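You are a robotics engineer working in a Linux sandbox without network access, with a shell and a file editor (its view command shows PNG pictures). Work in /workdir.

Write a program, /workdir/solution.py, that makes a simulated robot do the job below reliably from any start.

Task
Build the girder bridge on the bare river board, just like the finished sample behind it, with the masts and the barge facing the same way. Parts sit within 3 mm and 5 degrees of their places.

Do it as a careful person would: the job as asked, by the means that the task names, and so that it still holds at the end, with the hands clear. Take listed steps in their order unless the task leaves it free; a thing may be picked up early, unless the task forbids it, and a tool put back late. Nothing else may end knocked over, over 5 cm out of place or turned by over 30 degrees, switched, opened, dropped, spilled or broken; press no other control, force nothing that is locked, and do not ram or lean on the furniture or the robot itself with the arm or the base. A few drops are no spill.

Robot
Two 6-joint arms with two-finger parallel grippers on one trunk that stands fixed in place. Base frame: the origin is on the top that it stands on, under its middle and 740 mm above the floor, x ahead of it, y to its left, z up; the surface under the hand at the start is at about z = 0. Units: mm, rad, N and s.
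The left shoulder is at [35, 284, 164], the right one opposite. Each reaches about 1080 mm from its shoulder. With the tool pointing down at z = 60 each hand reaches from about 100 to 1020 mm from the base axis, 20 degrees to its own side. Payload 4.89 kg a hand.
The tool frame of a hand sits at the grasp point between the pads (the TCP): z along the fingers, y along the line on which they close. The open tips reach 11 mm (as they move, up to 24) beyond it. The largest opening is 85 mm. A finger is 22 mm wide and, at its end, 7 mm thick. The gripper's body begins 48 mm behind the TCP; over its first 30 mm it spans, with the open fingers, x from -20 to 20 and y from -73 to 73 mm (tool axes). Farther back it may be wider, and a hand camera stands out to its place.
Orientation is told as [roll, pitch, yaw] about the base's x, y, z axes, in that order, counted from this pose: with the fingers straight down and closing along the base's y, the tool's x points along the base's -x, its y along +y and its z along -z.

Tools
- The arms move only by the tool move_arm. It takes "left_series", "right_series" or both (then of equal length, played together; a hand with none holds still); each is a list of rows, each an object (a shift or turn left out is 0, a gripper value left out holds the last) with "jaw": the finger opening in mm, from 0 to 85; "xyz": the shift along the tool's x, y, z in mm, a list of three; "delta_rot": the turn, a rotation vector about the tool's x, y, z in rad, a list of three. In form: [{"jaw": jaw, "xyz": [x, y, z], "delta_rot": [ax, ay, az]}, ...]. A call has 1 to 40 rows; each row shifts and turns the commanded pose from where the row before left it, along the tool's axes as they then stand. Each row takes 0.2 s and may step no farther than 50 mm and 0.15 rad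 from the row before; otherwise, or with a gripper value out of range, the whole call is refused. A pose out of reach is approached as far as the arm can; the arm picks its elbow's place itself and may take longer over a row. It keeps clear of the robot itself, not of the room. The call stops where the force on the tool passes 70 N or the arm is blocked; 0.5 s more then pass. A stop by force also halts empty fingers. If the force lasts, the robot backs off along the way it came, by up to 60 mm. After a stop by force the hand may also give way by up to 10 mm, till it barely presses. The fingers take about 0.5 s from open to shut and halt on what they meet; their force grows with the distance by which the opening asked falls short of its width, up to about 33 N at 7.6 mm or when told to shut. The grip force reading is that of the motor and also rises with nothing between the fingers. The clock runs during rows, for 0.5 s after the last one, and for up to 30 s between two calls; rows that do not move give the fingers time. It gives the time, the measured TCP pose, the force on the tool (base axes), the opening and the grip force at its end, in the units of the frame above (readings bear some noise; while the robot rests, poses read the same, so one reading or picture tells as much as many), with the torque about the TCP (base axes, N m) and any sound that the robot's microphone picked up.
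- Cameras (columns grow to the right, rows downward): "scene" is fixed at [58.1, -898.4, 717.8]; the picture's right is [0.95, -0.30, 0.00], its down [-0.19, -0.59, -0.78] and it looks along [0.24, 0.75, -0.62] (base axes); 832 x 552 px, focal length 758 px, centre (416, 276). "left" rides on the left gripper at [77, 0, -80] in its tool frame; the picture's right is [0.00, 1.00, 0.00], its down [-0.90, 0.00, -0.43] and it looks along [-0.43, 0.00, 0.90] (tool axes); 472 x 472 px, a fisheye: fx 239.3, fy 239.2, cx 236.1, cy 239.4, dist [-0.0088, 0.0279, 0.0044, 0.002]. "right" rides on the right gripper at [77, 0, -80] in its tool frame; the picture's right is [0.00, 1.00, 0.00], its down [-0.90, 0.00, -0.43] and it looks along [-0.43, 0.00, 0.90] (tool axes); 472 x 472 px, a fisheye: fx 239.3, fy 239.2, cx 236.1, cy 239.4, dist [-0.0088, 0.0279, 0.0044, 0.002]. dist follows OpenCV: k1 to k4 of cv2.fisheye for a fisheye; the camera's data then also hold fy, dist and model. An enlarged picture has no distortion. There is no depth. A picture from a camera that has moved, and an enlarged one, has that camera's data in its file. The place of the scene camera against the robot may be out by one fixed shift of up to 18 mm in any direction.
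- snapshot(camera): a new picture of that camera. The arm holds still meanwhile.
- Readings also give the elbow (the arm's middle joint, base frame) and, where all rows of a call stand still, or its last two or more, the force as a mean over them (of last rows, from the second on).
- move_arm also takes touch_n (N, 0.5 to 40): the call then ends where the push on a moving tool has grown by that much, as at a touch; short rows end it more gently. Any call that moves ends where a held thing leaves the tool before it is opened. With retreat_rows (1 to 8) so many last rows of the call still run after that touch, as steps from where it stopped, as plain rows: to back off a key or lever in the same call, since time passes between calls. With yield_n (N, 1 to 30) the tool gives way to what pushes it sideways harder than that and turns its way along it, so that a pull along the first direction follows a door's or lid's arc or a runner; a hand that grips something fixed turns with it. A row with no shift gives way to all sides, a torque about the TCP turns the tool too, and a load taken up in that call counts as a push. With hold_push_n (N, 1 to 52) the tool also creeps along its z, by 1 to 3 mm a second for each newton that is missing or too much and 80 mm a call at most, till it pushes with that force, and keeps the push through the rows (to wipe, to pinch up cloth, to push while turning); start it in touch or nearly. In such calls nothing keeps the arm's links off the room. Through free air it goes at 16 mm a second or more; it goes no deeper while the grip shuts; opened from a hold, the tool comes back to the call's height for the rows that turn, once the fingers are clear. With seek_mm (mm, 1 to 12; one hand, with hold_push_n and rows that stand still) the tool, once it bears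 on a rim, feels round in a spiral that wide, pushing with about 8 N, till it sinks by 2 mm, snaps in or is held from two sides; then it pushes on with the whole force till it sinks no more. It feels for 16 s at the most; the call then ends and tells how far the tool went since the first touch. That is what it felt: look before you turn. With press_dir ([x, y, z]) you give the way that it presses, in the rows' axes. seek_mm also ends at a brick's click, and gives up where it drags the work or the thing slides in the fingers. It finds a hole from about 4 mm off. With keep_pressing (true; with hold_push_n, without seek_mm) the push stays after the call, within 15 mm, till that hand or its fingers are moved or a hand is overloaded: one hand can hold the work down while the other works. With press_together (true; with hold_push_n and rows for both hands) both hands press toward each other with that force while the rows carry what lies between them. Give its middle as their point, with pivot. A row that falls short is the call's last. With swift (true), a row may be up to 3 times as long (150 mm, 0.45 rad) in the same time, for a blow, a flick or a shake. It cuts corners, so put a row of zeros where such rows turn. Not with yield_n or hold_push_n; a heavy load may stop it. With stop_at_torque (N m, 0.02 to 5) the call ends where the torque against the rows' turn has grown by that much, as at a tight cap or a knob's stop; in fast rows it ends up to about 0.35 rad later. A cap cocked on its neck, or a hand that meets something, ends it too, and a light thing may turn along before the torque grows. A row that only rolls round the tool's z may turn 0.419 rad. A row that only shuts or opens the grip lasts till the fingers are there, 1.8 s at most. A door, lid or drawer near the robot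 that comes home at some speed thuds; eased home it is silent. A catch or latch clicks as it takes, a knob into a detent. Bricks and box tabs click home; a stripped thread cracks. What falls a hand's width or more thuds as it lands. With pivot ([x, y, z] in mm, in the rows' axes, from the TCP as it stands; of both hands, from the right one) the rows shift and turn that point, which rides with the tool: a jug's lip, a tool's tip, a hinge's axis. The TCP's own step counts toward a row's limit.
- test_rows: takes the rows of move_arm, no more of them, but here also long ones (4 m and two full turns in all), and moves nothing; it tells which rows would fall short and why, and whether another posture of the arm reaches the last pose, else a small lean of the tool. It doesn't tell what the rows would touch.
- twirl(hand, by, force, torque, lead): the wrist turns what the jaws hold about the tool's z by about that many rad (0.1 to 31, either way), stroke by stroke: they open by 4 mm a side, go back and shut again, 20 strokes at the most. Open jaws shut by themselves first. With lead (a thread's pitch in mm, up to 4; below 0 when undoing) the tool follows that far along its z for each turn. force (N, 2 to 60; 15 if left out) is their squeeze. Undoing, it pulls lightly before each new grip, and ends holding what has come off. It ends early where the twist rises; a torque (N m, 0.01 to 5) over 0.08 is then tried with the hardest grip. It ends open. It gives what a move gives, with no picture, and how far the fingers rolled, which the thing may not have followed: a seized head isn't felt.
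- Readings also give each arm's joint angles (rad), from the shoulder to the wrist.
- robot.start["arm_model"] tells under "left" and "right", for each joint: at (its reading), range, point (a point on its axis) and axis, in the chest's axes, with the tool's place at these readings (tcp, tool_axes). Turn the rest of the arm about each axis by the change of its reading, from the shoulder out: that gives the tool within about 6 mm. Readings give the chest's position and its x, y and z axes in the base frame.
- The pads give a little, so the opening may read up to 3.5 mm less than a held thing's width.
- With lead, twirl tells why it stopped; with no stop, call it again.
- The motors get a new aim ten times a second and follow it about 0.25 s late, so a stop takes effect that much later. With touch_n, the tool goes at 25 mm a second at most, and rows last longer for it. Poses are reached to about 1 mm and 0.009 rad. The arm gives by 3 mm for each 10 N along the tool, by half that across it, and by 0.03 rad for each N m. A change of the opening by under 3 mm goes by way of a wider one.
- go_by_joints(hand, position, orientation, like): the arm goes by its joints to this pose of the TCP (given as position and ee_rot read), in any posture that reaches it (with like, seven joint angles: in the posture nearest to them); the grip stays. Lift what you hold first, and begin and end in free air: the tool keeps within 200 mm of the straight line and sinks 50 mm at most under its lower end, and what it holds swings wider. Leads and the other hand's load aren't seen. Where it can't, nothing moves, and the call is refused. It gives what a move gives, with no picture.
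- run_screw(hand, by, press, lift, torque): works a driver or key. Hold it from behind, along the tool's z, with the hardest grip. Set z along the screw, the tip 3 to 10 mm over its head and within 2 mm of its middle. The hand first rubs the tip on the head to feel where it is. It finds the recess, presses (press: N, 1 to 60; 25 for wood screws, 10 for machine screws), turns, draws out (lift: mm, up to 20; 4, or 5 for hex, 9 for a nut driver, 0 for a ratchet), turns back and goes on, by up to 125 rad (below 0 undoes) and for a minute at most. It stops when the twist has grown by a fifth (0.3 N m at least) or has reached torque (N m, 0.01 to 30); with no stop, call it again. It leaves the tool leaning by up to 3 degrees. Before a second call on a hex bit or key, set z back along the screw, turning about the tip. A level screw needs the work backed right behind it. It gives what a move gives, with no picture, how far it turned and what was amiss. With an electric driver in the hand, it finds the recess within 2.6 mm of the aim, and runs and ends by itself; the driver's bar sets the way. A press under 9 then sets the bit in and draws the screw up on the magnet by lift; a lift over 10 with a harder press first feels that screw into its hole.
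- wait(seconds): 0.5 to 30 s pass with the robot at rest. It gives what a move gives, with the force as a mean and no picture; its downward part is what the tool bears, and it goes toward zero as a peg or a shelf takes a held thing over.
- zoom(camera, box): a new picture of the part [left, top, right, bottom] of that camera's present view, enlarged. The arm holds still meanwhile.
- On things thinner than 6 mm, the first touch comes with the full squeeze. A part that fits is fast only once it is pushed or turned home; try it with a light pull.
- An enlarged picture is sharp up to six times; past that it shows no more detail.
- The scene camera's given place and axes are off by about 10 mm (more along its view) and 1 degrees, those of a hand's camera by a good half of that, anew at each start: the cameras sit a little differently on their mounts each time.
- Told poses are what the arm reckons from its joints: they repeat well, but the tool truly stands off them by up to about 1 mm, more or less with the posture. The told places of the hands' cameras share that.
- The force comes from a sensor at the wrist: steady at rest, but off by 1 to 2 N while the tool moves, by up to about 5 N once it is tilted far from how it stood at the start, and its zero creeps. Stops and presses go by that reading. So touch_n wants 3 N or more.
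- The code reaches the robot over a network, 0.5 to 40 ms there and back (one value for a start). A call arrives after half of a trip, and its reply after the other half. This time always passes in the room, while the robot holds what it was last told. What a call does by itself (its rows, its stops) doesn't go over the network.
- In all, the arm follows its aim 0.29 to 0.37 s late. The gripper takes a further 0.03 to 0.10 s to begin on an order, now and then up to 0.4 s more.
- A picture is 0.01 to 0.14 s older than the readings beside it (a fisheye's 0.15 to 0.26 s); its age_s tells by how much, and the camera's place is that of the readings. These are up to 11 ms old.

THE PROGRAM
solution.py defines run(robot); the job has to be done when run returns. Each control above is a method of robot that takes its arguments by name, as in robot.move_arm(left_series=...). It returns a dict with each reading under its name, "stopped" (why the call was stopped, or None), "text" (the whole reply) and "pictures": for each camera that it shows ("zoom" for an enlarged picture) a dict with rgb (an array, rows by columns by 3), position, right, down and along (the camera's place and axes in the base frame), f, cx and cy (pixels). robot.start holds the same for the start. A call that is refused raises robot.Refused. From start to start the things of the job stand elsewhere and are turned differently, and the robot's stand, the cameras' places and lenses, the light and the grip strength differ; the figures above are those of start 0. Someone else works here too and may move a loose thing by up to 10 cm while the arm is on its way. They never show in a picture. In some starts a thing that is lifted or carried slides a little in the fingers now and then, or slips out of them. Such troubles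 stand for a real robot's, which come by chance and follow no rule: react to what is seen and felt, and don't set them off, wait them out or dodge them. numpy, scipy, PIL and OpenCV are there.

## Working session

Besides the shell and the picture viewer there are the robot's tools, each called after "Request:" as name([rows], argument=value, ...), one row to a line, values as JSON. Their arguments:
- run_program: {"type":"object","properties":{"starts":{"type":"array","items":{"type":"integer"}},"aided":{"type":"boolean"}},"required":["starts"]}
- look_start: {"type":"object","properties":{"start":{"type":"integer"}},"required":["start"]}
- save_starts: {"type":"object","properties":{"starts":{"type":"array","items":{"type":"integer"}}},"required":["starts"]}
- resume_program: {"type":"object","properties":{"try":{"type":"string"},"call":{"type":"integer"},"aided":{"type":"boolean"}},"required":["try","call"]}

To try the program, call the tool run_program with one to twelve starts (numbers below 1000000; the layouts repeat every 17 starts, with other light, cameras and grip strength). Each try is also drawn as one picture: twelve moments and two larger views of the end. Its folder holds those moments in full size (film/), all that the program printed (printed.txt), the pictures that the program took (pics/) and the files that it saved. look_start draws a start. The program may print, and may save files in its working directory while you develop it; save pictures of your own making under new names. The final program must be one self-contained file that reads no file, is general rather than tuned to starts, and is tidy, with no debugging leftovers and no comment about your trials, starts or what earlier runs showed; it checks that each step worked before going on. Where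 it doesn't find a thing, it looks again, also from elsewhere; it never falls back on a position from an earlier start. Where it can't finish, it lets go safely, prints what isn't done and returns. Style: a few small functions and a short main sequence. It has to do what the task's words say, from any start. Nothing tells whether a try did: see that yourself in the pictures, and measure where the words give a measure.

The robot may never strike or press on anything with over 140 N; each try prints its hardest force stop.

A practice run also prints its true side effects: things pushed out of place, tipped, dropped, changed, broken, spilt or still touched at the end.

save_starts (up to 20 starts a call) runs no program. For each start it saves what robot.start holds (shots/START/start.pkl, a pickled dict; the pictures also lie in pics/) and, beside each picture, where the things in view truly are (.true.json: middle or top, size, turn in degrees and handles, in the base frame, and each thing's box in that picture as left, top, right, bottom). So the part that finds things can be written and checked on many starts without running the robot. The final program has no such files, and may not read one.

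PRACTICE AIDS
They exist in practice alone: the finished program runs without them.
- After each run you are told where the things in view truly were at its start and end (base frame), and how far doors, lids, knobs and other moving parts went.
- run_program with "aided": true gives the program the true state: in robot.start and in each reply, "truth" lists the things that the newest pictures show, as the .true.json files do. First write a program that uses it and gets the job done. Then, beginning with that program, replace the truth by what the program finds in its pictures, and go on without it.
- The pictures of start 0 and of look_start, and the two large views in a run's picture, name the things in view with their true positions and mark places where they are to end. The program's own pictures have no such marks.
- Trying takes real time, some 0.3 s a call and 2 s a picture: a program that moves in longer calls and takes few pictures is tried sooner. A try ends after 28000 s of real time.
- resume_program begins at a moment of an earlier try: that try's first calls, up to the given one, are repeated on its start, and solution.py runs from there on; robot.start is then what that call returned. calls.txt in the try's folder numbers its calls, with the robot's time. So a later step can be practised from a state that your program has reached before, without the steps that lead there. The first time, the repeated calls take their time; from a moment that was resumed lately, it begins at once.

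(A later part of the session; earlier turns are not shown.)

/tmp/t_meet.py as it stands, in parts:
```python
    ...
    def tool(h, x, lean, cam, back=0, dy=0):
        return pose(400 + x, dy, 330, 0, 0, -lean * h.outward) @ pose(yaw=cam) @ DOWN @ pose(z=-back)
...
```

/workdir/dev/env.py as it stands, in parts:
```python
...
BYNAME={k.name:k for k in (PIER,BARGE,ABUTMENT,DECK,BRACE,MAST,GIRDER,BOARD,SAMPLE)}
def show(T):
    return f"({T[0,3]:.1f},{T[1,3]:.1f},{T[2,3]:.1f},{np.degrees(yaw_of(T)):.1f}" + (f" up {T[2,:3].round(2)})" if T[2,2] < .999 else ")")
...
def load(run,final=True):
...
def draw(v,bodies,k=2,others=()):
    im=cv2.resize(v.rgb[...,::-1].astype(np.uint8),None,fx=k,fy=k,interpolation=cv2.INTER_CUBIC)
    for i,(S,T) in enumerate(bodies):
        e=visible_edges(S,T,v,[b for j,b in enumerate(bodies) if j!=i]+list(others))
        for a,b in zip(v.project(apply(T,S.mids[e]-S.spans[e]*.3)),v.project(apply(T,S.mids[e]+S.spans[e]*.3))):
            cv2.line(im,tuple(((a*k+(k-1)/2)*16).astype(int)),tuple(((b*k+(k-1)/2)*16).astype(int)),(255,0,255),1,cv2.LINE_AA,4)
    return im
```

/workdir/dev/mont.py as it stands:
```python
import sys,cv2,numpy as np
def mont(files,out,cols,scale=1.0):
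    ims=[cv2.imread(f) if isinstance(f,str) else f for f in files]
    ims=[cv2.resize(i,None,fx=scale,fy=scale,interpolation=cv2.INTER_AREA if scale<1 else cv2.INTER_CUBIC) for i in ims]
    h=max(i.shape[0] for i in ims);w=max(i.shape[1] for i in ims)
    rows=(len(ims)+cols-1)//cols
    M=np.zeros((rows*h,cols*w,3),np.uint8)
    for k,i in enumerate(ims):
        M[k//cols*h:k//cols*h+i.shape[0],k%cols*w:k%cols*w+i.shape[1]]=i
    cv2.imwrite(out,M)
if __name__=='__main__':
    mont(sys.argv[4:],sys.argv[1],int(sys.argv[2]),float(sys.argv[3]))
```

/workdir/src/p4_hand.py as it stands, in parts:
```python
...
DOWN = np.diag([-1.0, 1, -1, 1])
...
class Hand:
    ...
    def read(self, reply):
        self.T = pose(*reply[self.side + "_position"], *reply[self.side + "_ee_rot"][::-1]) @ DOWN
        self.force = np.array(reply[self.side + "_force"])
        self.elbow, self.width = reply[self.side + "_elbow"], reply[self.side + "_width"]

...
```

```bash
cd /workdir/runs; f(){ grep -v "  check\|remeasure\|  bridge\|  load\|stock\|checkpoint\|settled\|  tumbled\|sample\|tuned\|>> test\|  grip\|  down\|placed" $1/log.txt | cut -c1-${2:-200}; }; f 017_start54 | sed -n 8,62p; grep -n "c39[4-9]\|c40[0-9]" 017_start51/log.txt | cut -c1-220; cat ../dev/env.py; ls 017_start51 017_start51/pics | head -30
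```

```text
[c296 v80 802s] pick barge right (557.1,-82.3,0.0,-87.9) cost 0 lean 0.0
[c302 v82 815s]   found (557.2,-82.1,0.0,-86.8) 0.86
[c312 v83 835s] FORCED DROP barge (347.2,36.9,86.3,119.1)
[c313 v83 836s] TROUBLE the right arm stopped: forced drop
[c365 v97 947s]   locate barge (350.2,41.2,96.1,120.2 up [-0.01 -0.03 -1.  ]) 0.27 (375.0,22.9,12.5,132.2) 0.84 (375.1,23.0,12.6,132.4) 0.83 (374.9,22.7,12.5,132.0) 0.84
[c365 v97 947s] pick barge right (375.0,22.9,12.5,132.2) cost 4.56 lean 0.01
[c371 v99 963s]   found (375.0,22.6,12.5,131.9) 0.85
[c378 v100 974s]   aside (210.0,-119.3,0.0,120.0)
[c404 v106 1025s] pick barge right (209.8,-119.6,0.3,119.9) cost 0 lean 0.0
[c410 v108 1033s]   found (209.7,-119.3,0.7,119.8) 0.85
[c419 v109 1049s] FORCED DROP barge (249.6,-22.5,35.2,105.1)
[c420 v109 1051s] TROUBLE the right arm stopped: forced drop
[c472 v123 1175s]   locate barge (248.2,-18.1,45.9,-81.2 up [-0.01  0.1  -0.99]) 0.35 (238.0,-64.2,-0.1,95.5) 0.83 (238.0,-64.2,-0.1,95.5) 0.83 (237.9,-64.2,-0.1,95.5) 0.83 (237.9,-64.2,-0.1,95.5) 0.8
[c481 v126 1198s] pick barge right (237.9,-64.2,0.0,95.5) cost 3 lean 0.0
[c487 v128 1206s]   found (237.9,-64.4,0.4,95.6) 0.86
[c518 v135 1264s] pick deck right (459.7,-152.0,0.0,101.1) cost 0 lean 0.0
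[c524 v137 1273s]   found (459.4,-151.7,0.5,101.1) 0.93
[c535 v138 1291s] FORCED DROP deck (378.6,-97.3,89.5,93.0)
[c536 v138 1293s] TROUBLE the right arm stopped: forced drop
[c587 v152 1407s]   locate deck (373.9,-97.7,101.6,-86.0 up [ 0.05 -0.02 -1.  ]) 0.35 (421.6,-112.7,-0.1,90.3) 0.96 (421.6,-112.7,-0.1,-89.7) 0.96 (421.6,-112.7,-0.1,90.3) 0.96 (421.6,-112.7,-0.1,-89.
[c596 v155 1433s] pick deck right (457.4,129.0,0.0,89.8) cost 0 lean 0.0
[c602 v157 1441s]   found (457.1,129.4,0.4,89.9) 0.95
[c612 v158 1460s] FORCED DROP deck (385.1,3.3,80.2,90.7)
[c613 v158 1462s] TROUBLE the right arm stopped: forced drop
[c665 v172 1599s]   locate deck (387.0,7.3,91.0,-90.0 up [-0.02 -0.05 -1.  ]) 0.40 (400.1,32.3,13.9,90.7 up [-0.01  0.28  0.96]) 0.70 (402.1,32.4,12.5,-89.2 up [ 0.   -0.05  1.  ]) 0.86 (401.4,32.7,10
[c665 v172 1599s] pick deck right (402.1,32.4,12.5,-89.2 up [ 0.   -0.05  1.  ]) cost 2.7 lean 0.05
[c671 v174 1628s]   found (402.7,32.2,12.7,-89.3) 0.93
[c678 v175 1639s]   aside (530.0,-159.3,0.0,-90.0)
[c703 v181 1693s] pick deck right (530.7,-159.3,0.5,-90.3) cost 0 lean 0.0
[c709 v183 1702s]   found (530.6,-159.3,0.4,-90.3) 0.96
[c722 v184 1725s] FORCED DROP deck (412.5,-92.2,61.5,-89.6)
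[c723 v184 1727s] TROUBLE the right arm stopped: forced drop
[c755 v192 1787s]   lost deck (421.6,-112.7,0.0,-89.7)
[c774 v198 1851s]   locate deck (408.9,-92.4,75.5,89.8 up [ 0.01  0.01 -1.  ]) 0.41 (421.6,-113.0,10.2,90.2 up [-0.  0. -1.]) 0.62 (421.6,-113.0,10.2,-89.8 up [ 0. -0. -1.]) 0.62 (421.6,-113.0,10.2,-8
[c792 v204 1929s]   locate deck (414.0,-93.0,73.1,90.5 up [-0.01 -0.04 -1.  ]) 0.48 (428.3,-99.0,14.8,-89.6 up [-0.    0.12  0.99]) 0.93 (428.3,-99.0,14.8,90.4 up [-0.   -0.12  0.99]) 0.93 (428.3,-99.
[c811 v210 1995s]   locate deck (421.2,-113.0,0.2,-89.6) 0.91 (316.2,46.4,98.6,-86.2 up [-0.91 -0.4  -0.08]) 0.34 (319.2,55.9,83.6,100.6 up [ 0.91  0.41 -0.05]) 0.33 (322.4,56.6,95.5,-80.2 up [-0.92 -
[c811 v210 1997s] pick deck right (428.3,-99.0,14.8,-89.6 up [0.   0.12 0.99]) cost 7.1 lean 0.21
[c818 v212 2020s]   found (426.7,-99.2,25.3,90.3 up [ 0.   -0.13 -0.99]) 0.98
[c818 v212 2020s] TROUBLE the deck faces another way than it seemed to
[c850 v220 2078s] pick deck right (426.7,-99.2,25.3,90.3 up [ 0.   -0.13 -0.99]) cost 5.02 lean 0.13
[c856 v222 2088s]   found (426.8,-98.4,25.1,90.3 up [-0.   -0.13 -0.99]) 0.93
[c863 v223 2098s]   meeting (475.9,153.3,218.2,61.4 up [-0.76  0.64 -0.  ]) 0
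[c872 v225 2138s]   offered [-0.19 -0.9   0.39 -0.11 -0.01 -0.01] 0.22
[c879 v225 2153s]   aside (530.0,200.8,0.0,90.0)
[c888 v226 2191s] TROUBLE the deck is not as it should be in the hand
[c890 v226 2196s]   aside (530.0,280.8,0.0,90.0)
[c946 v241 2342s]   locate deck (529.9,280.6,16.7,-89.8 up [ 0.  0. -1.]) 0.94 (529.9,280.6,16.7,90.2 up [-0. -0. -1.]) 0.94 (529.9,280.6,16.7,-89.8 up [ 0.  0. -1.]) 0.94 (529.9,280.6,16.7,-89.8 up [
[c946 v241 2342s] pick deck left (529.9,280.6,16.7,90.2 up [-0. -0. -1.]) cost 0.01 lean 0.0
[c952 v243 2369s]   found (529.9,281.0,17.0,90.2 up [-0.  0. -1.]) 0.93
[c960 v244 2380s]   meeting (484.1,168.1,276.9,-118.6 up [-0.76 -0.64 -0.  ]) 2
[c970 v246 2439s]   offered [ 0.06 -0.86  0.59 -0.35  0.15 -0.04] 0.99
[c979 v246 2458s]   aside (530.0,240.6,0.0,-150.0)
[c1014 v253 2555s] pick deck right (529.7,242.3,0.4,-150.2) cost 1 lean 0.0
[c1022 v255 2572s]   found (529.7,242.2,-0.1,-150.2) 0.96
[c1045 v259 2646s] pick mast right (537.5,-17.6,0.0,86.5) cost 0 lean 0.0
131:[c394 v105 905s]   bridge (279.6,-49.0,-0.3,-89.8) 0.9
132:[c394 v105 905s]   check pier 8 0.9 [-0.23 -0.1   0.18 -0.17]
133:[c394 v105 906s]   check abutment 4 0.92 [ 0.04  0.07  0.12 -0.16]
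134:[c394 v105 906s]   check abutment 4 0.91 [-0.1   0.16  0.12 -0.05]
135:[c394 v105 907s]   check deck 4 0.93 [ 0.98 -0.39 -0.62 -0.12]
136:[c394 v105 908s]   check deck 4 0.94 [ 2.03 -0.31  0.19  0.18]
137:[c394 v105 908s]   check girder 1 0.75 [-2.24 -0.24  0.07  0.17]
138:[c394 v105 908s]   check brace 1 0.97 [ 0.4  -1.4  -0.07  0.12]
139:[c394 v105 909s]   check mast 4 0.79 [-0.49  2.06  0.04 -1.03]
140:[c394 v105 909s]   check mast 1 0.86 [ 0.05  1.77  0.02 -0.16]
141:[c394 v105 909s]   check barge 7 0.71 [-0.12  0.12  0.05  0.11]
142:[c394 v105 909s] checkpoint
143:[c394 v105 913s] pick barge right (248.6,14.2,21.3,-88.8 up [-0.01 -0.01 -1.  ]) cost 4.79 lean 0.01
144:[c400 v107 926s]   found (248.7,14.5,21.5,-88.8 up [-0.   -0.01 -1.  ]) 0.86
145:[c403 v108 931s]   remeasure barge (249.0,14.3,21.7,-88.9 up [-0.01  0.   -1.  ]) 0.98
146:[c403 v108 931s]   remeasure barge (248.9,14.3,21.7,-88.9 up [-0.   -0.03 -1.  ]) 0.79
147:[c408 v108 937s] TROUBLE the right arm stopped: stopped in row 6 (right hand): the force on the tool changed by as much as was asked; the commanded pose now lies on the row's line, as far along as the tool got
# offline helpers: load source parts, recorded views, truth
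import sys,glob,pickle,json,time,re,os
sys.path.insert(0,'/workdir/dev')
from mont import mont
for _f in sorted(glob.glob('/workdir/src/p*.py')): exec(compile(open(_f).read(),_f,'exec'))
np.set_printoptions(suppress=True,precision=2,linewidth=200)
class H: pass
def note(*a): print(*a)
BYNAME={k.name:k for k in (PIER,BARGE,ABUTMENT,DECK,BRACE,MAST,GIRDER,BOARD,SAMPLE)}
def show(T):
    return f"({T[0,3]:.1f},{T[1,3]:.1f},{T[2,3]:.1f},{np.degrees(yaw_of(T)):.1f}" + (f" up {T[2,:3].round(2)})" if T[2,2] < .999 else ")")
def dd(T): return untwist(T) * [1, 1, 1, 57.3, 57.3, 57.3]
class LazyView(View):
    def __getattribute__(self,n):
        x=object.__getattribute__(self,n)
        if n=='rgb' and isinstance(x,str): x=self.rgb=cv2.imread(x)[...,::-1].astype(np.float32)
        return x
def fake_hand(side):
    h=Hand.__new__(Hand);h.side=side;h.outward=1 if side=='left' else -1;h.base=np.array([60,420.*h.outward,164]);return h
def arm_of(side,T):
    h=fake_hand(side);h.T=T;d=h.links(T)[-1]-h.base;L=np.linalg.norm(d);hd=h.heading((T@WRIST)[:3,3]);u=pose(yaw=hd)[:3,0]
    e=np.arctan2(d[2],d@u)+np.arccos(np.clip((425**2+L*L-392**2)/(2*425*L),-1,1));h.elbow=h.base+425*(np.cos(e)*u+[0,0,np.sin(e)])
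    return h.upper_arm()
def load(run,final=True):
    L=pickle.load(open(f'/workdir/runs/{run}/views.pkl','rb'));F=sorted(glob.glob(f'/workdir/runs/{run}/pics/*_zoom.png'),key=lambda f:int(os.path.basename(f).split('_')[0]))
    assert len(F)==len(L),(len(F),len(L))
    hands={};V=[]
    for l,f in zip(L,F):
        if l['side'] not in hands:
            h=hands[l['side']]=H();h.side=l['side'];h.mount=l['mount'];h.first=l['mount'].copy()
            h.lens={'rgb':cv2.imread(f'/workdir/runs/{run}/pics/000_{h.side}.png')[...,::-1]}
            if 'wood_colour' in globals(): h.wood=wood_colour(h.lens['rgb'])
        h=hands[l['side']]
        if final: h.mount=l['mount']
        v=LazyView(f,l['f'],l['centre'],h,l['tool'],[(fingers(round(l['width'])),l['tool']),arm_of(l['side'],l['tool'])]+[(BYNAME[n].shape,T) for n,T in l.get('past',[])]);v.who=l['who'];v.file=f;v.log=l;V.append(v)
    return V,hands
NAMES={'stone pier':PIER,'red barge':BARGE,'stone abutment':ABUTMENT,'track deck':DECK,'green top brace':BRACE,'catenary mast':MAST,'green side girder':GIRDER,'river board':BOARD}
BOARDS={2:(329,0),5:(329,0),6:(329,-500),10:(329,100),12:(329,0),14:(229,0)}
def truth(start):
    s=start%17;T={}
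    for c in ['scene','left','right']:
        for t in json.load(open(f'/workdir/shots/{s}/pics/000_{c}.true.json'))['things']:
            if t['name'] in NAMES: T[t['name'],tuple(t['centre'])]=t
    out=[]
    for (n,c),t in sorted(T.items()):
        k=NAMES[n];out.append(Part(k,pose(c[0],c[1],0,np.radians(t['yaw']))@pose(*-k.shape.middle[:2])))
    if s==7: out.append(Part(GIRDER,pose(159,-269,0,np.radians(-73))@pose(*-GIRDER.shape.middle[:2])))
    if not any(p.kind is BOARD for p in out): out.append(Part(BOARD,pose(*BOARDS[s],0,-np.pi/2)))
    return out
def draw(v,bodies,k=2,others=()):
    im=cv2.resize(v.rgb[...,::-1].astype(np.uint8),None,fx=k,fy=k,interpolation=cv2.INTER_CUBIC)
    for i,(S,T) in enumerate(bodies):
        e=visible_edges(S,T,v,[b for j,b in enumerate(bodies) if j!=i]+list(others))
        for a,b in zip(v.project(apply(T,S.mids[e]-S.spans[e]*.3)),v.project(apply(T,S.mids[e]+S.spans[e]*.3))):
            cv2.line(im,tuple(((a*k+(k-1)/2)*16).astype(int)),tuple(((b*k+(k-1)/2)*16).astype(int)),(255,0,255),1,cv2.LINE_AA,4)
    return im
017_start51:
calls.txt
checkpoints.pkl
film
film.png
log.txt
pics
printed.txt
solution.py
views.pkl

017_start51/pics:
000_left.json
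000_left.png
000_right.json
000_right.png
000_scene.json
000_scene.png
008_zoom.json
008_zoom.png
011_zoom.json
011_zoom.png
022_zoom.json
022_zoom.png
025_zoom.json
025_zoom.png
029_zoom.json
029_zoom.png
032_zoom.json
032_zoom.png
```

```bash
cd /workdir; export OMP_NUM_THREADS=1 OPENBLAS_NUM_THREADS=1; cat dev/mont.py; cat > /tmp/v.py <<'E'
import sys
exec(open('/workdir/dev/env.py').read())
run=sys.argv[1];V,hands=load(run)
ims=[]
for i in map(int,sys.argv[2:]):
    v=V[i];kn=[(BYNAME[n].shape,T) for n,T in v.log['known']]
    im=draw(v,kn,k=1);im=cv2.resize(im,(600,int(600*im.shape[0]/im.shape[1])));cv2.putText(im,f'{i} {v.who}',(5,20),0,.6,(0,0,255),2);ims.append(im)
H=max(i.shape[0] for i in ims);ims=[cv2.copyMakeBorder(i,0,H-i.shape[0],0,0,0) for i in ims]
while len(ims)%3: ims.append(ims[0]*0)
cv2.imwrite('/tmp/v.png',np.vstack([np.hstack(ims[i:i+3]) for i in range(0,len(ims),3)]))
E
python /tmp/v.py 017_start51 105 106 107 168 169 170; sed -n 400,412p runs/017_start51/calls.txt | cut -c1-300
```

```text
import sys,cv2,numpy as np
def mont(files,out,cols,scale=1.0):
    ims=[cv2.imread(f) if isinstance(f,str) else f for f in files]
    ims=[cv2.resize(i,None,fx=scale,fy=scale,interpolation=cv2.INTER_AREA if scale<1 else cv2.INTER_CUBIC) for i in ims]
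    h=max(i.shape[0] for i in ims);w=max(i.shape[1] for i in ims)
    rows=(len(ims)+cols-1)//cols
    M=np.zeros((rows*h,cols*w,3),np.uint8)
    for k,i in enumerate(ims):
        M[k//cols*h:k//cols*h+i.shape[0],k%cols*w:k%cols*w+i.shape[1]]=i
    cv2.imwrite(out,M)
if __name__=='__main__':
    mont(sys.argv[4:],sys.argv[1],int(sys.argv[2]),float(sys.argv[3]))
400 700.5 s zoom
401 700.7 s test_rows
402 703.5 s move_arm
403 703.5 s zoom
404 705.0 s move_arm
405 706.5 s move_arm
406 707.9 s move_arm
407 709.3 s move_arm
408 710.9 s move_arm
409 711.9 s wait
410 712.9 s wait
411 714.4 s move_arm
412 715.6 s move_arm
```

View /tmp/v.png

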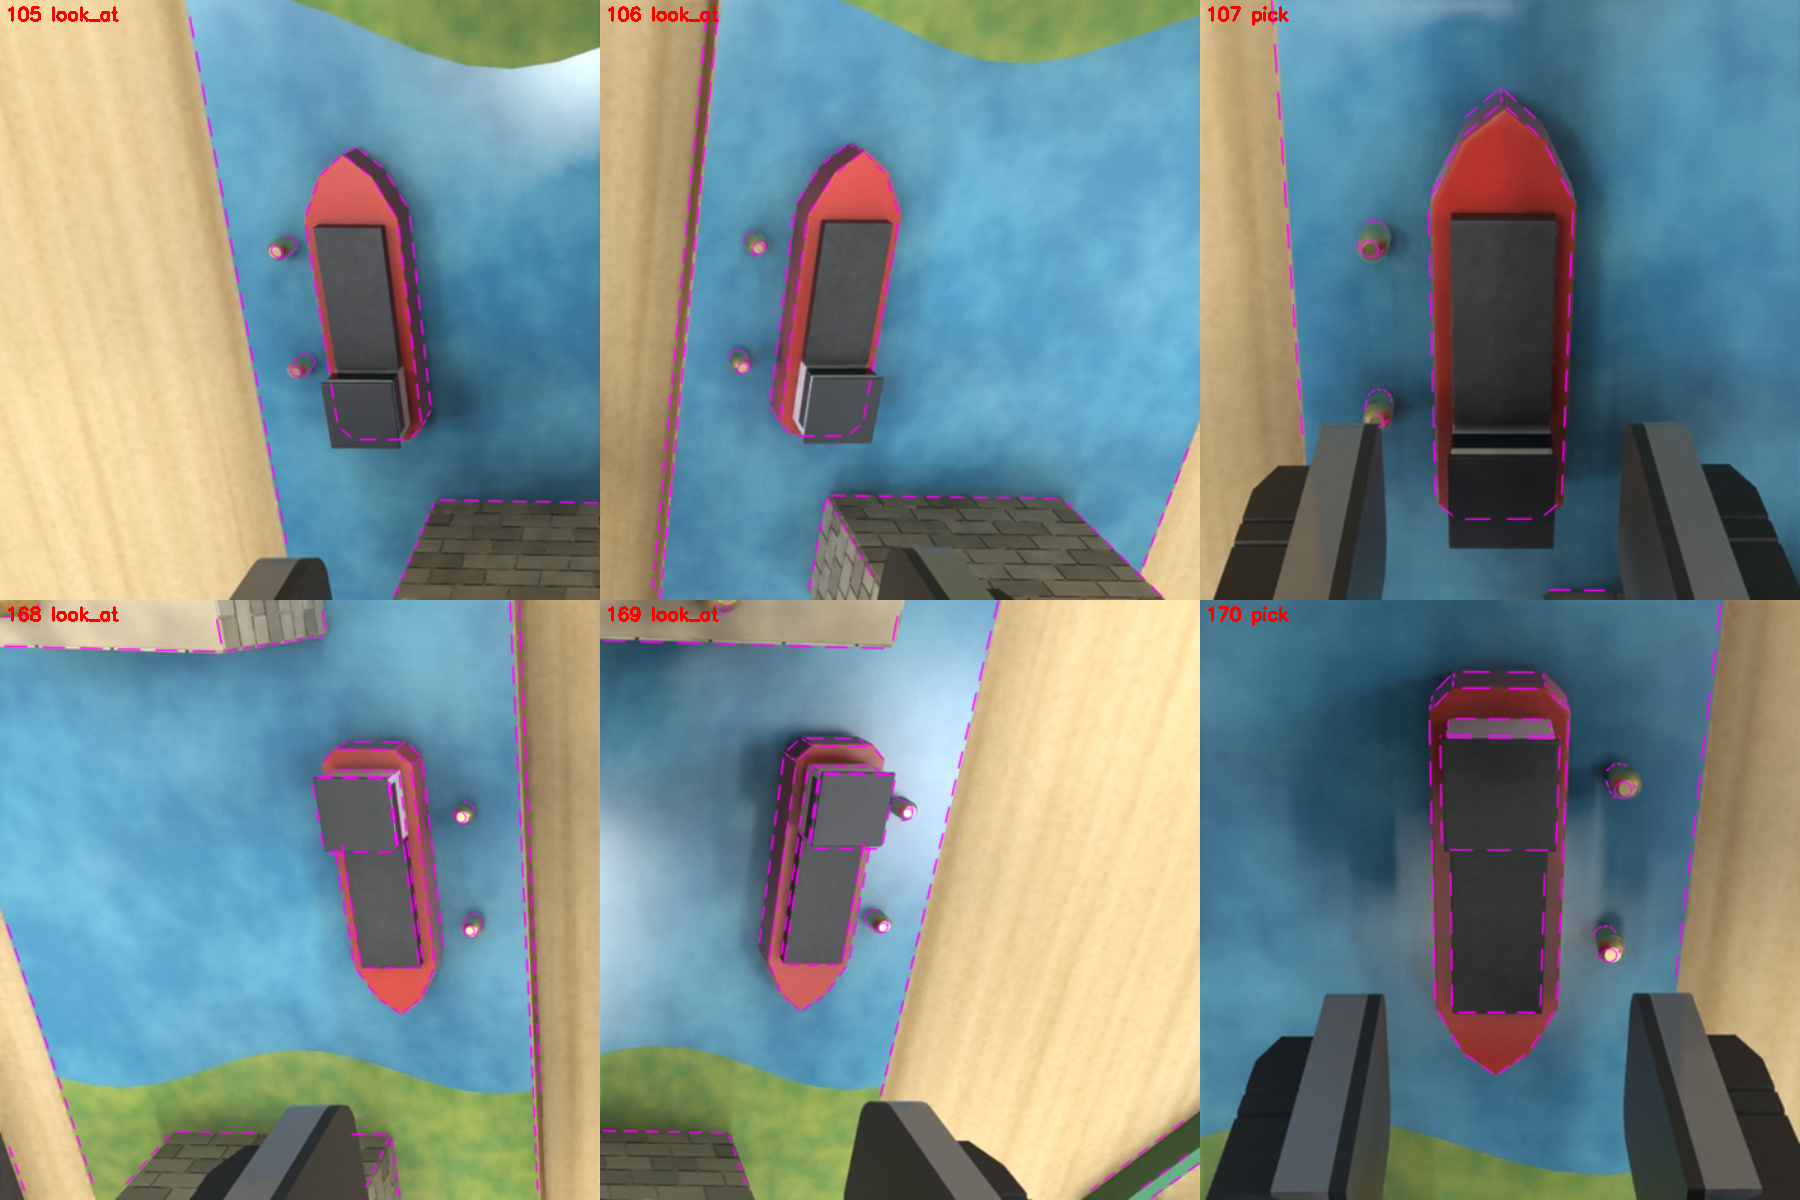

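```bash
cd /workdir; export OMP_NUM_THREADS=1 OPENBLAS_NUM_THREADS=1; python /tmp/v.py 017_start47 149 150 151 152 153 154; python dev/mont.py /tmp/w.png 2 1 runs/017_start44/film/$(ls runs/017_start44/film | sed -n 6p) runs/017_start47/film/$(ls runs/017_start47/film | sed -n 12p); ls runs/017_start44/film
```

```text
00_0s.png
01_31s.png
02_73s.png
03_104s.png
04_136s.png
05_195s.png
06_252s.png
07_382s.png
08_482s.png
09_610s.png
10_848s.png
11_940s.png
```

View /tmp/v.png

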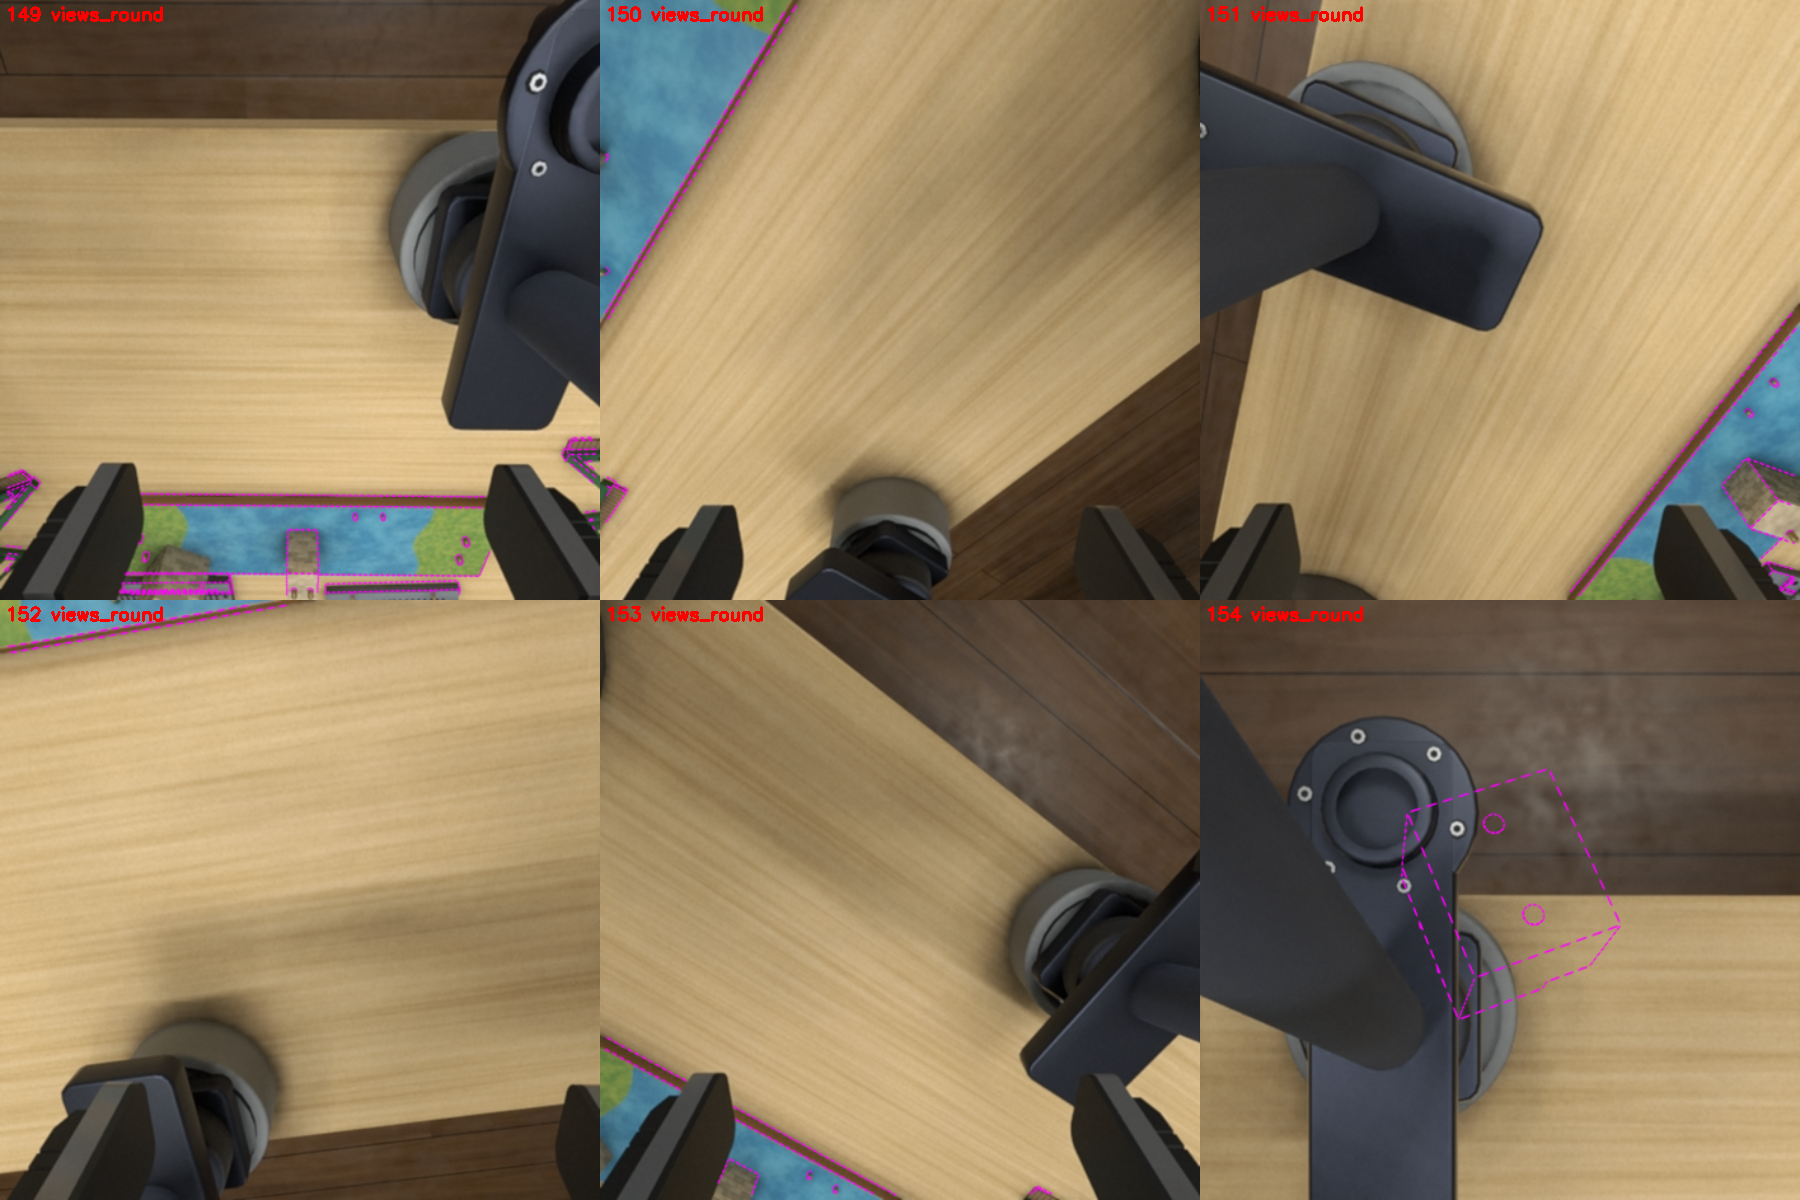

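View /tmp/w.png

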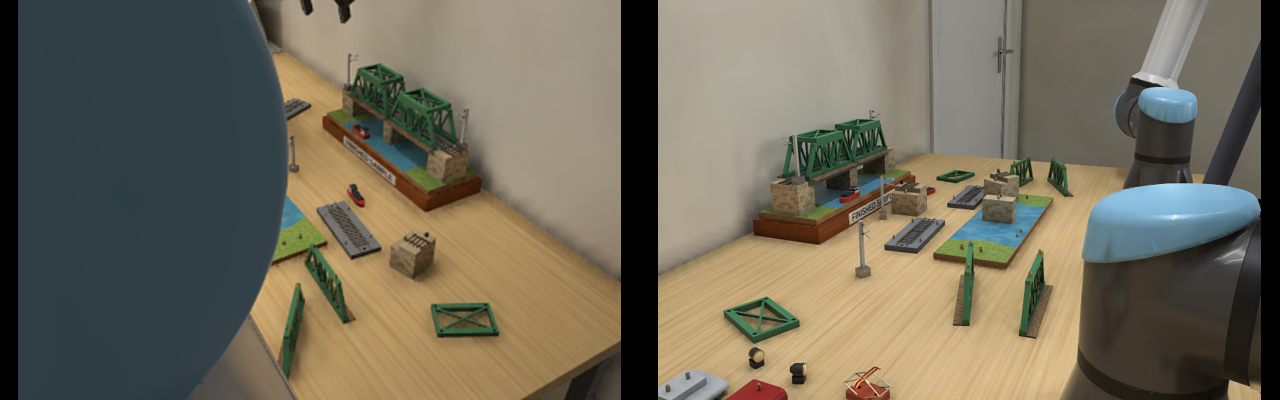

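```bash
cd /workdir; grep -n "c59[3-9]\|c6[0-9][0-9]" runs/017_start47/log.txt | cut -c1-330 | grep -v "check" | head -40; export OMP_NUM_THREADS=1 OPENBLAS_NUM_THREADS=1; cat > /tmp/b.py <<'E'
exec(open('/workdir/dev/env.py').read())
V,h=load('017_start47')
for i in range(154,len(V)): print(i,V[i].who,V[i].log['side'],show(V[i].tool@DOWN))
E
python /tmp/b.py; grep -c "fall short" runs/017*/log.txt; grep -h "fall short" runs/01[67]*/log.txt | sed 's/.*(row [0-9]*: //; s/; short.*//' | sort | uniq -c
```

```text
195:[c593 v156 1678s]   found (-61.7,51.6,159.9,109.2 up [ 0.29 -0.37 -0.88]) 0.34
196:[c593 v156 1678s]   lost abutment (-57.7,47.5,159.6,113.4 up [ 0.25 -0.28 -0.93])
197:[c593 v156 1678s] TROUBLE the abutment is no longer there
198:[c625 v164 1739s]   bridge (330.2,-99.5,0.5,-89.9) 0.88
206:[c626 v164 1743s]   >> test right hand would fall short: row 9, 10 (row 9: the arm would meet the robot's body; short by 10.0 mm and 0.035 rad; no clear posture reaches the last pose from here; it does with the tool turned by [-0.471, 0.0, 0.209] rad about the base axes)
207:[c627 v164 1743s]   >> test right hand would fall short: row 9, 10 (row 9: the arm would meet the robot's body; short by 15.0 mm and 0.052 rad; no clear posture reaches the last pose from here; it does with the tool turned by [-0.471, 0.0, 0.209] rad about the base axes)
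208:[c628 v164 1744s]   >> test right hand would fall short: row 13, 14, 15, 16, 17, 18 (row 13: the arm would meet the robot's body; short by 23.0 mm and 0.052 rad; no clear posture reaches the last pose from here; it does with the tool turned by [-0.506, 0.0, -0.105] rad about the base axes)
209:[c629 v164 1744s]   >> test right hand would fall short: row 13, 14, 15, 16, 17 (row 13: the arm would meet the robot's body; short by 31.0 mm and 0.07 rad; no clear posture reaches the last pose from here; it does with the tool turned by [-0.506, 0.0, -0.105] rad about the base axes)
210:[c630 v164 1745s]   >> test right hand would fall short: row 12, 13, 14, 15 (row 12: the arm would meet the robot's body; short by 31.0 mm and 0.175 rad; no clear posture reaches the last pose from here; it does with the tool turned by [-0.087, -0.244, -0.017] rad about the base axes)
211:[c631 v164 1745s]   >> test right hand would fall short: row 11, 12, 13, 14, 15 (row 11: the arm would meet the robot's body; short by 3.0 mm and 0.017 rad; no clear posture reaches the last pose from here; it does with the tool turned by [-0.087, -0.244, -0.017] rad about the base axes)
212:[c632 v164 1745s]   >> test right hand would fall short: row 14 (row 14: the arm would meet the robot's body; short by 8.0 mm and 0.035 rad; no clear posture reaches the last pose from here; it does with the tool turned by [-0.262, 0.017, 0.017] rad about the base axes)
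213:[c633 v164 1746s]   >> test right hand would fall short: row 14 (row 14: the arm would meet the robot's body; short by 5.0 mm and 0.052 rad; no clear posture reaches the last pose from here; it does with the tool turned by [-0.262, 0.017, 0.017] rad about the base axes)
214:[c634 v164 1746s]   >> test right hand would fall short: row 14, 15, 16 (row 14: the arm would meet the robot's body; short by 12.0 mm and 0.0 rad; no clear posture reaches the last pose from here; it does with the tool turned by [-0.087, 0.244, -0.035] rad about the base axes)
215:[c635 v164 1747s]   >> test right hand would fall short: row 14, 15 (row 14: the arm would meet the robot's body; short by 20.0 mm and 0.0 rad; no clear posture reaches the last pose from here; it does with the tool turned by [-0.087, 0.244, -0.035] rad about the base axes)
216:[c640 v165 1757s]   >> test right hand would fall short: row 9, 10, 11 (row 9: the arm would meet the robot's body; short by 4.0 mm and 0.052 rad; no clear posture reaches the last pose from here)
217:[c641 v165 1758s]   >> test right hand would fall short: row 9, 10, 11 (row 9: the arm would meet the robot's body; short by 4.0 mm and 0.07 rad; no clear posture reaches the last pose from here)
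218:[c642 v165 1759s]   >> test right hand would fall short: row 6, 7, 8, 9, 10, 11, 12, 13, 14, 15, 16, 17, 18 (row 6: the arm would meet the robot's body; short by 5.0 mm and 0.14 rad; no clear posture reaches the last pose from here)
219:[c643 v165 1761s]   >> test right hand would fall short: row 6, 7, 8, 9, 10, 11, 12, 13, 14, 15, 16, 17, 18 (row 6: the arm would meet the robot's body; short by 6.0 mm and 0.157 rad; no clear posture reaches the last pose from here)
220:[c644 v165 1762s]   >> test right hand would fall short: row 9, 10, 11, 12, 13, 14, 15, 16 (row 9: the arm would meet the robot's body; short by 3.0 mm and 0.157 rad; no clear posture reaches the last pose from here; it does with the tool turned by [-0.209, 0.14, 0.017] rad about the base axes)
221:[c645 v165 1763s]   >> test right hand would fall short: row 9, 10, 11, 12, 13, 14, 15, 16 (row 9: the arm would meet the robot's body; short by 4.0 mm and 0.175 rad; no clear posture reaches the last pose from here; it does with the tool turned by [-0.209, 0.14, 0.017] rad about the base axes)
222:[c654 v166 1787s]   >> test left hand would fall short: row 15 (row 15: the arm would meet the robot's body; short by 18.0 mm and 0.017 rad; no clear posture reaches the last pose from here; it does with the tool turned by [-0.471, 0.0, 0.227] rad about the base axes)
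223:[c655 v166 1788s]   >> test left hand would fall short: row 15 (row 15: the arm would meet the robot's body; short by 13.0 mm and 0.017 rad; no clear posture reaches the last pose from here; it does with the tool turned by [-0.471, 0.0, 0.227] rad about the base axes)
224:[c656 v166 1789s]   >> test left hand would fall short: row 18, 19 (row 18: the arm would meet the robot's body; short by 97.0 mm and 0.14 rad; another posture of the arm reaches the last pose)
225:[c657 v166 1789s]   >> test left hand would fall short: row 18, 19 (row 18: the arm would meet the robot's body; short by 107.0 mm and 0.157 rad; another posture of the arm reaches the last pose)
226:[c658 v166 1790s]   >> test left hand would fall short: row 20 (row 20: the arm would meet the robot's body; short by 88.0 mm and 0.035 rad; no clear posture reaches the last pose from here; it does with the tool turned by [0.471, 0.209, 0.035] rad about the base axes)
227:[c659 v166 1790s]   >> test left hand would fall short: row 20 (row 20: the arm would meet the robot's body; short by 59.0 mm and 0.052 rad; no clear posture reaches the last pose from here; it does with the tool turned by [0.471, 0.209, 0.035] rad about the base axes)
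228:[c664 v167 1805s]   >> test left hand would fall short: row 1, 2, 3, 4, 5, 6, 7, 8, 9, 10, 11, 12, 13, 14, 15 (row 1: the arm would meet the robot's body; short by 3.0 mm and 0.035 rad; another posture of the arm reaches the last pose)
229:[c665 v167 1806s]   >> test left hand would fall short: row 1, 2, 3, 4, 5, 6, 7, 8, 9, 10, 11, 12, 13, 14, 15 (row 1: the arm would meet the robot's body; short by 4.0 mm and 0.052 rad; another posture of the arm reaches the last pose)
230:[c669 v168 1812s]   >> test left hand would fall short: row 8 (row 8: the arm would meet the robot's body; short by 7.0 mm and 0.087 rad; no clear posture reaches the last pose from here)
231:[c670 v168 1813s]   >> test left hand would fall short: row 8 (row 8: the arm would meet the robot's body; short by 8.0 mm and 0.087 rad; no clear posture reaches the last pose from here)
232:[c671 v168 1814s]   >> test left hand would fall short: row 8, 9, 10, 11, 12, 13, 14, 15, 16 (row 8: the arm would meet the robot's body; short by 3.0 mm and 0.07 rad; no clear posture reaches the last pose from here)
233:[c672 v168 1814s]   >> test left hand would fall short: row 8, 9, 10, 11, 12, 13, 14, 15, 16 (row 8: the arm would meet the robot's body; short by 2.0 mm and 0.052 rad; no clear posture reaches the last pose from here)
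234:[c676 v169 1821s]   >> test left hand would fall short: row 2, 3, 4, 5, 6, 7, 8, 9, 10, 11, 12 (row 2: the arm would meet the robot's body; short by 13.0 mm and 0.07 rad; another posture of the arm reaches the last pose)
235:[c677 v169 1821s]   >> test left hand would fall short: row 2, 3, 4, 5, 6, 7, 8, 9, 10, 11 (row 2: the arm would meet the robot's body; short by 14.0 mm and 0.07 rad; another posture of the arm reaches the last pose)
236:[c677 v169 1826s]   tumbled [0.52 0.5  0.49 0.49 0.49 0.49 0.48 0.48 0.48 0.47 0.47 0.47 0.46 0.46 0.46 0.46 0.46 0.45 0.45 0.45 0.45 0.44 0.44 0.42] [0.25 0.31 0.36 0.34 0.35 0.39 0.32 0.35 0.28 0.36 0.34 0.28 0.31 0.37 0.3  0.42 0.31 0.35 0.35 0.33 0.31 0.33 0.34 0.35]
237:[c677 v169 1828s]   locate abutment (-62.1,51.8,159.3,109.3 up [ 0.27 -0.36 -0.89]) 0.41 (-183.3,91.5,137.3,176.3 up [ 0.99 -0.07  0.11]) 0.43 (-189.3,95.5,149.0,154.2 up [ 0.99  0.14 -0.08]) 0.42 (-159.9,96.5,167.1,46.1 up [ 0.2  -0.21 -0.96]) 0.38
238:[c678 v169 1833s]   >> test left hand would fall short: row 2, 3, 4, 5, 6, 7, 8, 9, 10 (row 2: the arm would meet the robot's body; short by 12.0 mm and 0.035 rad; another posture of the arm reaches the last pose)
239:[c679 v169 1834s]   >> test left hand would fall short: row 2, 3, 4, 5, 6, 7, 8, 9, 10 (row 2: the arm would meet the robot's body; short by 12.0 mm and 0.035 rad; another posture of the arm reaches the last pose)
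240:[c683 v170 1839s]   >> test left hand would fall short: row 7, 8, 9, 10 (row 7: the arm would meet the robot's body; short by 13.0 mm and 0.122 rad; another posture of the arm reaches the last pose)
241:[c684 v170 1839s]   >> test left hand would fall short: row 7, 8, 9, 10 (row 7: the arm would meet the robot's body; short by 12.0 mm and 0.122 rad; another posture of the arm reaches the last pose)
154 views_round right (-9.9,48.1,353.6,-0.0 up [-0.41  0.    0.91])
155 views_round right (9.9,100.8,340.3,-131.8 up [ 0.1  -0.    0.99])
156 views_round right (229.4,0.5,250.6,0.2 up [ 0.2  -0.    0.98])
157 views_round right (296.2,-77.9,260.4,68.7 up [0.1 0.  1. ])
158 views_round right (380.7,-67.2,260.4,132.1 up [ 0.1 -0.   1. ])
159 views_round right (305.7,71.9,260.1,-68.8 up [0.1 0.  1. ])
160 views_round right (228.4,-189.9,252.4,-0.1 up [0.2  0.   0.98])
161 views_round right (297.6,-268.1,260.4,68.9 up [0.09 0.   1.  ])
162 views_round right (380.6,-257.8,260.5,131.8 up [ 0.09 -0.01  1.  ])
163 views_round right (306.0,-117.8,260.9,-68.8 up [0.09 0.   1.  ])
164 views_round right (9.9,100.0,229.1,-131.9 up [0.1 0.  1. ])
165 views_round right (68.1,48.2,213.4,0.3 up [-0.72  0.    0.7 ])
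166 views_round left (11.9,-22.0,237.2,131.7 up [ 0.1  -0.    0.99])
167 views_round left (11.6,110.0,237.8,-132.0 up [0.1 0.  1. ])
168 views_round left (-83.6,67.1,252.0,-34.1 up [-0.1  -0.    0.99])
169 views_round left (-50.5,148.3,228.4,-0.2 up [ 0.2  -0.    0.98])
170 views_round left (102.6,143.8,251.0,172.3 up [-0.09 -0.    1.  ])
171 views_round left (23.8,124.9,251.8,33.7 up [-0.1 -0.   1. ])
172 views_round left (23.0,173.2,252.0,-34.1 up [-0.1   0.    0.99])
173 views_round left (175.2,148.2,225.2,-0.0 up [-0.72 -0.    0.7 ])
174 views_round left (-118.9,148.8,253.6,0.0 up [-0.42  0.    0.91])
175 views_round left (-263.0,147.9,228.1,-0.2 up [ 0.2  -0.    0.98])
176 views_round left (-185.6,231.5,238.6,-68.9 up [0.1 0.  1. ])
177 views_round left (-109.3,144.6,251.2,172.0 up [-0.1  0.   1. ])
178 views_round left (-188.6,123.7,251.7,34.4 up [-0.1 -0.   1. ])
179 views_round left (-189.5,174.2,252.0,-34.5 up [-0.1  0.   1. ])
180 views_round left (-185.7,19.7,237.8,-68.8 up [0.1 0.  1. ])
runs/017_start44/log.txt:51
runs/017_start45/log.txt:0
runs/017_start46/log.txt:1
runs/017_start47/log.txt:146
runs/017_start48/log.txt:0
runs/017_start49/log.txt:1
runs/017_start50/log.txt:2
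runs/017_start51/log.txt:0
runs/017_start52/log.txt:3
runs/017_start53/log.txt:1
runs/017_start54/log.txt:2
runs/017_start55/log.txt:2
     18 joint 3 at its end (1 is at the shoulder)
      2 joint 4 at its end (1 is at the shoulder)
    213 the arm would meet the robot's body
```

```bash
cd /workdir; export OMP_NUM_THREADS=1 OPENBLAS_NUM_THREADS=1; python /tmp/v.py 017_start47 97 98 99 100 101 102 && cp /tmp/v.png /tmp/v1.png; python /tmp/v.py 017_start55 58 59 60 61 62 63; python dev/mont.py /tmp/w.png 1 0.75 /tmp/v1.png /tmp/v.png
```

```text
(no output)
```

View /tmp/w.png

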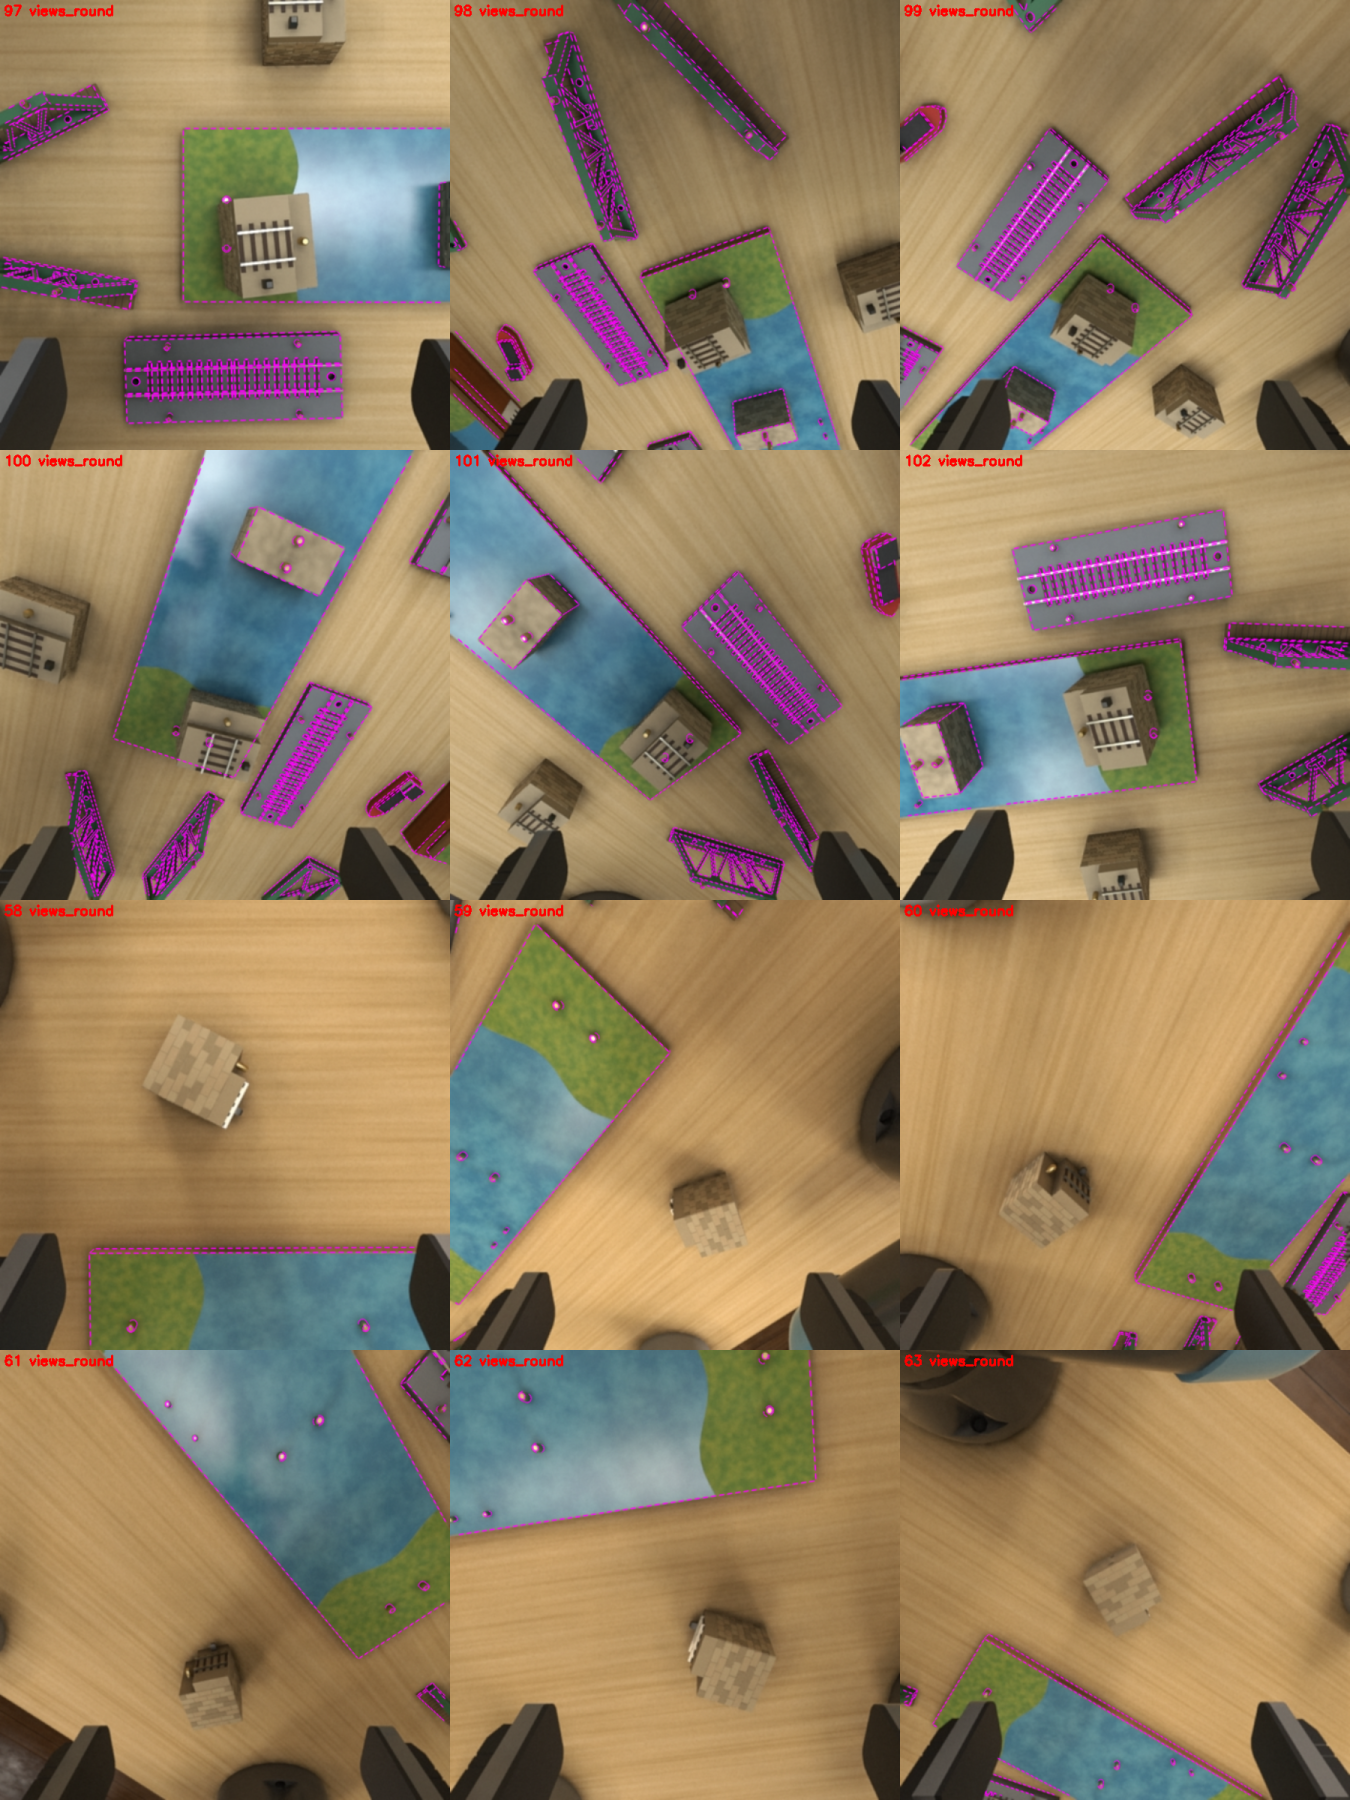

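```bash
cd /workdir; export OMP_NUM_THREADS=1 OPENBLAS_NUM_THREADS=1; cat > /tmp/h.py <<'E'
import sys
exec(open('/workdir/dev/env.py').read())
COL=np.array([(120,200,240),(255,0,255),(128,128,128),(0,120,0),(0,0,255),(0,255,120),(255,160,0),(0,0,0)],np.uint8)
ims=[]
for a in sys.argv[1:]:
    run,ids=a.split(':');V,hands=load(run)
    for i in map(int,ids.split(',')):
        v=V[i];ims+=[cv2.resize(v.rgb[...,::-1].astype(np.uint8),(300,300)),cv2.resize(COL[v.hues],(300,300),interpolation=cv2.INTER_NEAREST)]
mont(ims,'/tmp/v.png',6)
E
python /tmp/h.py 017_start47:97,98,99,100,101,102 017_start55:58,59,60,61,62,63 017_start49:141,142,143,144,145,146
```

```text
(no output)
```

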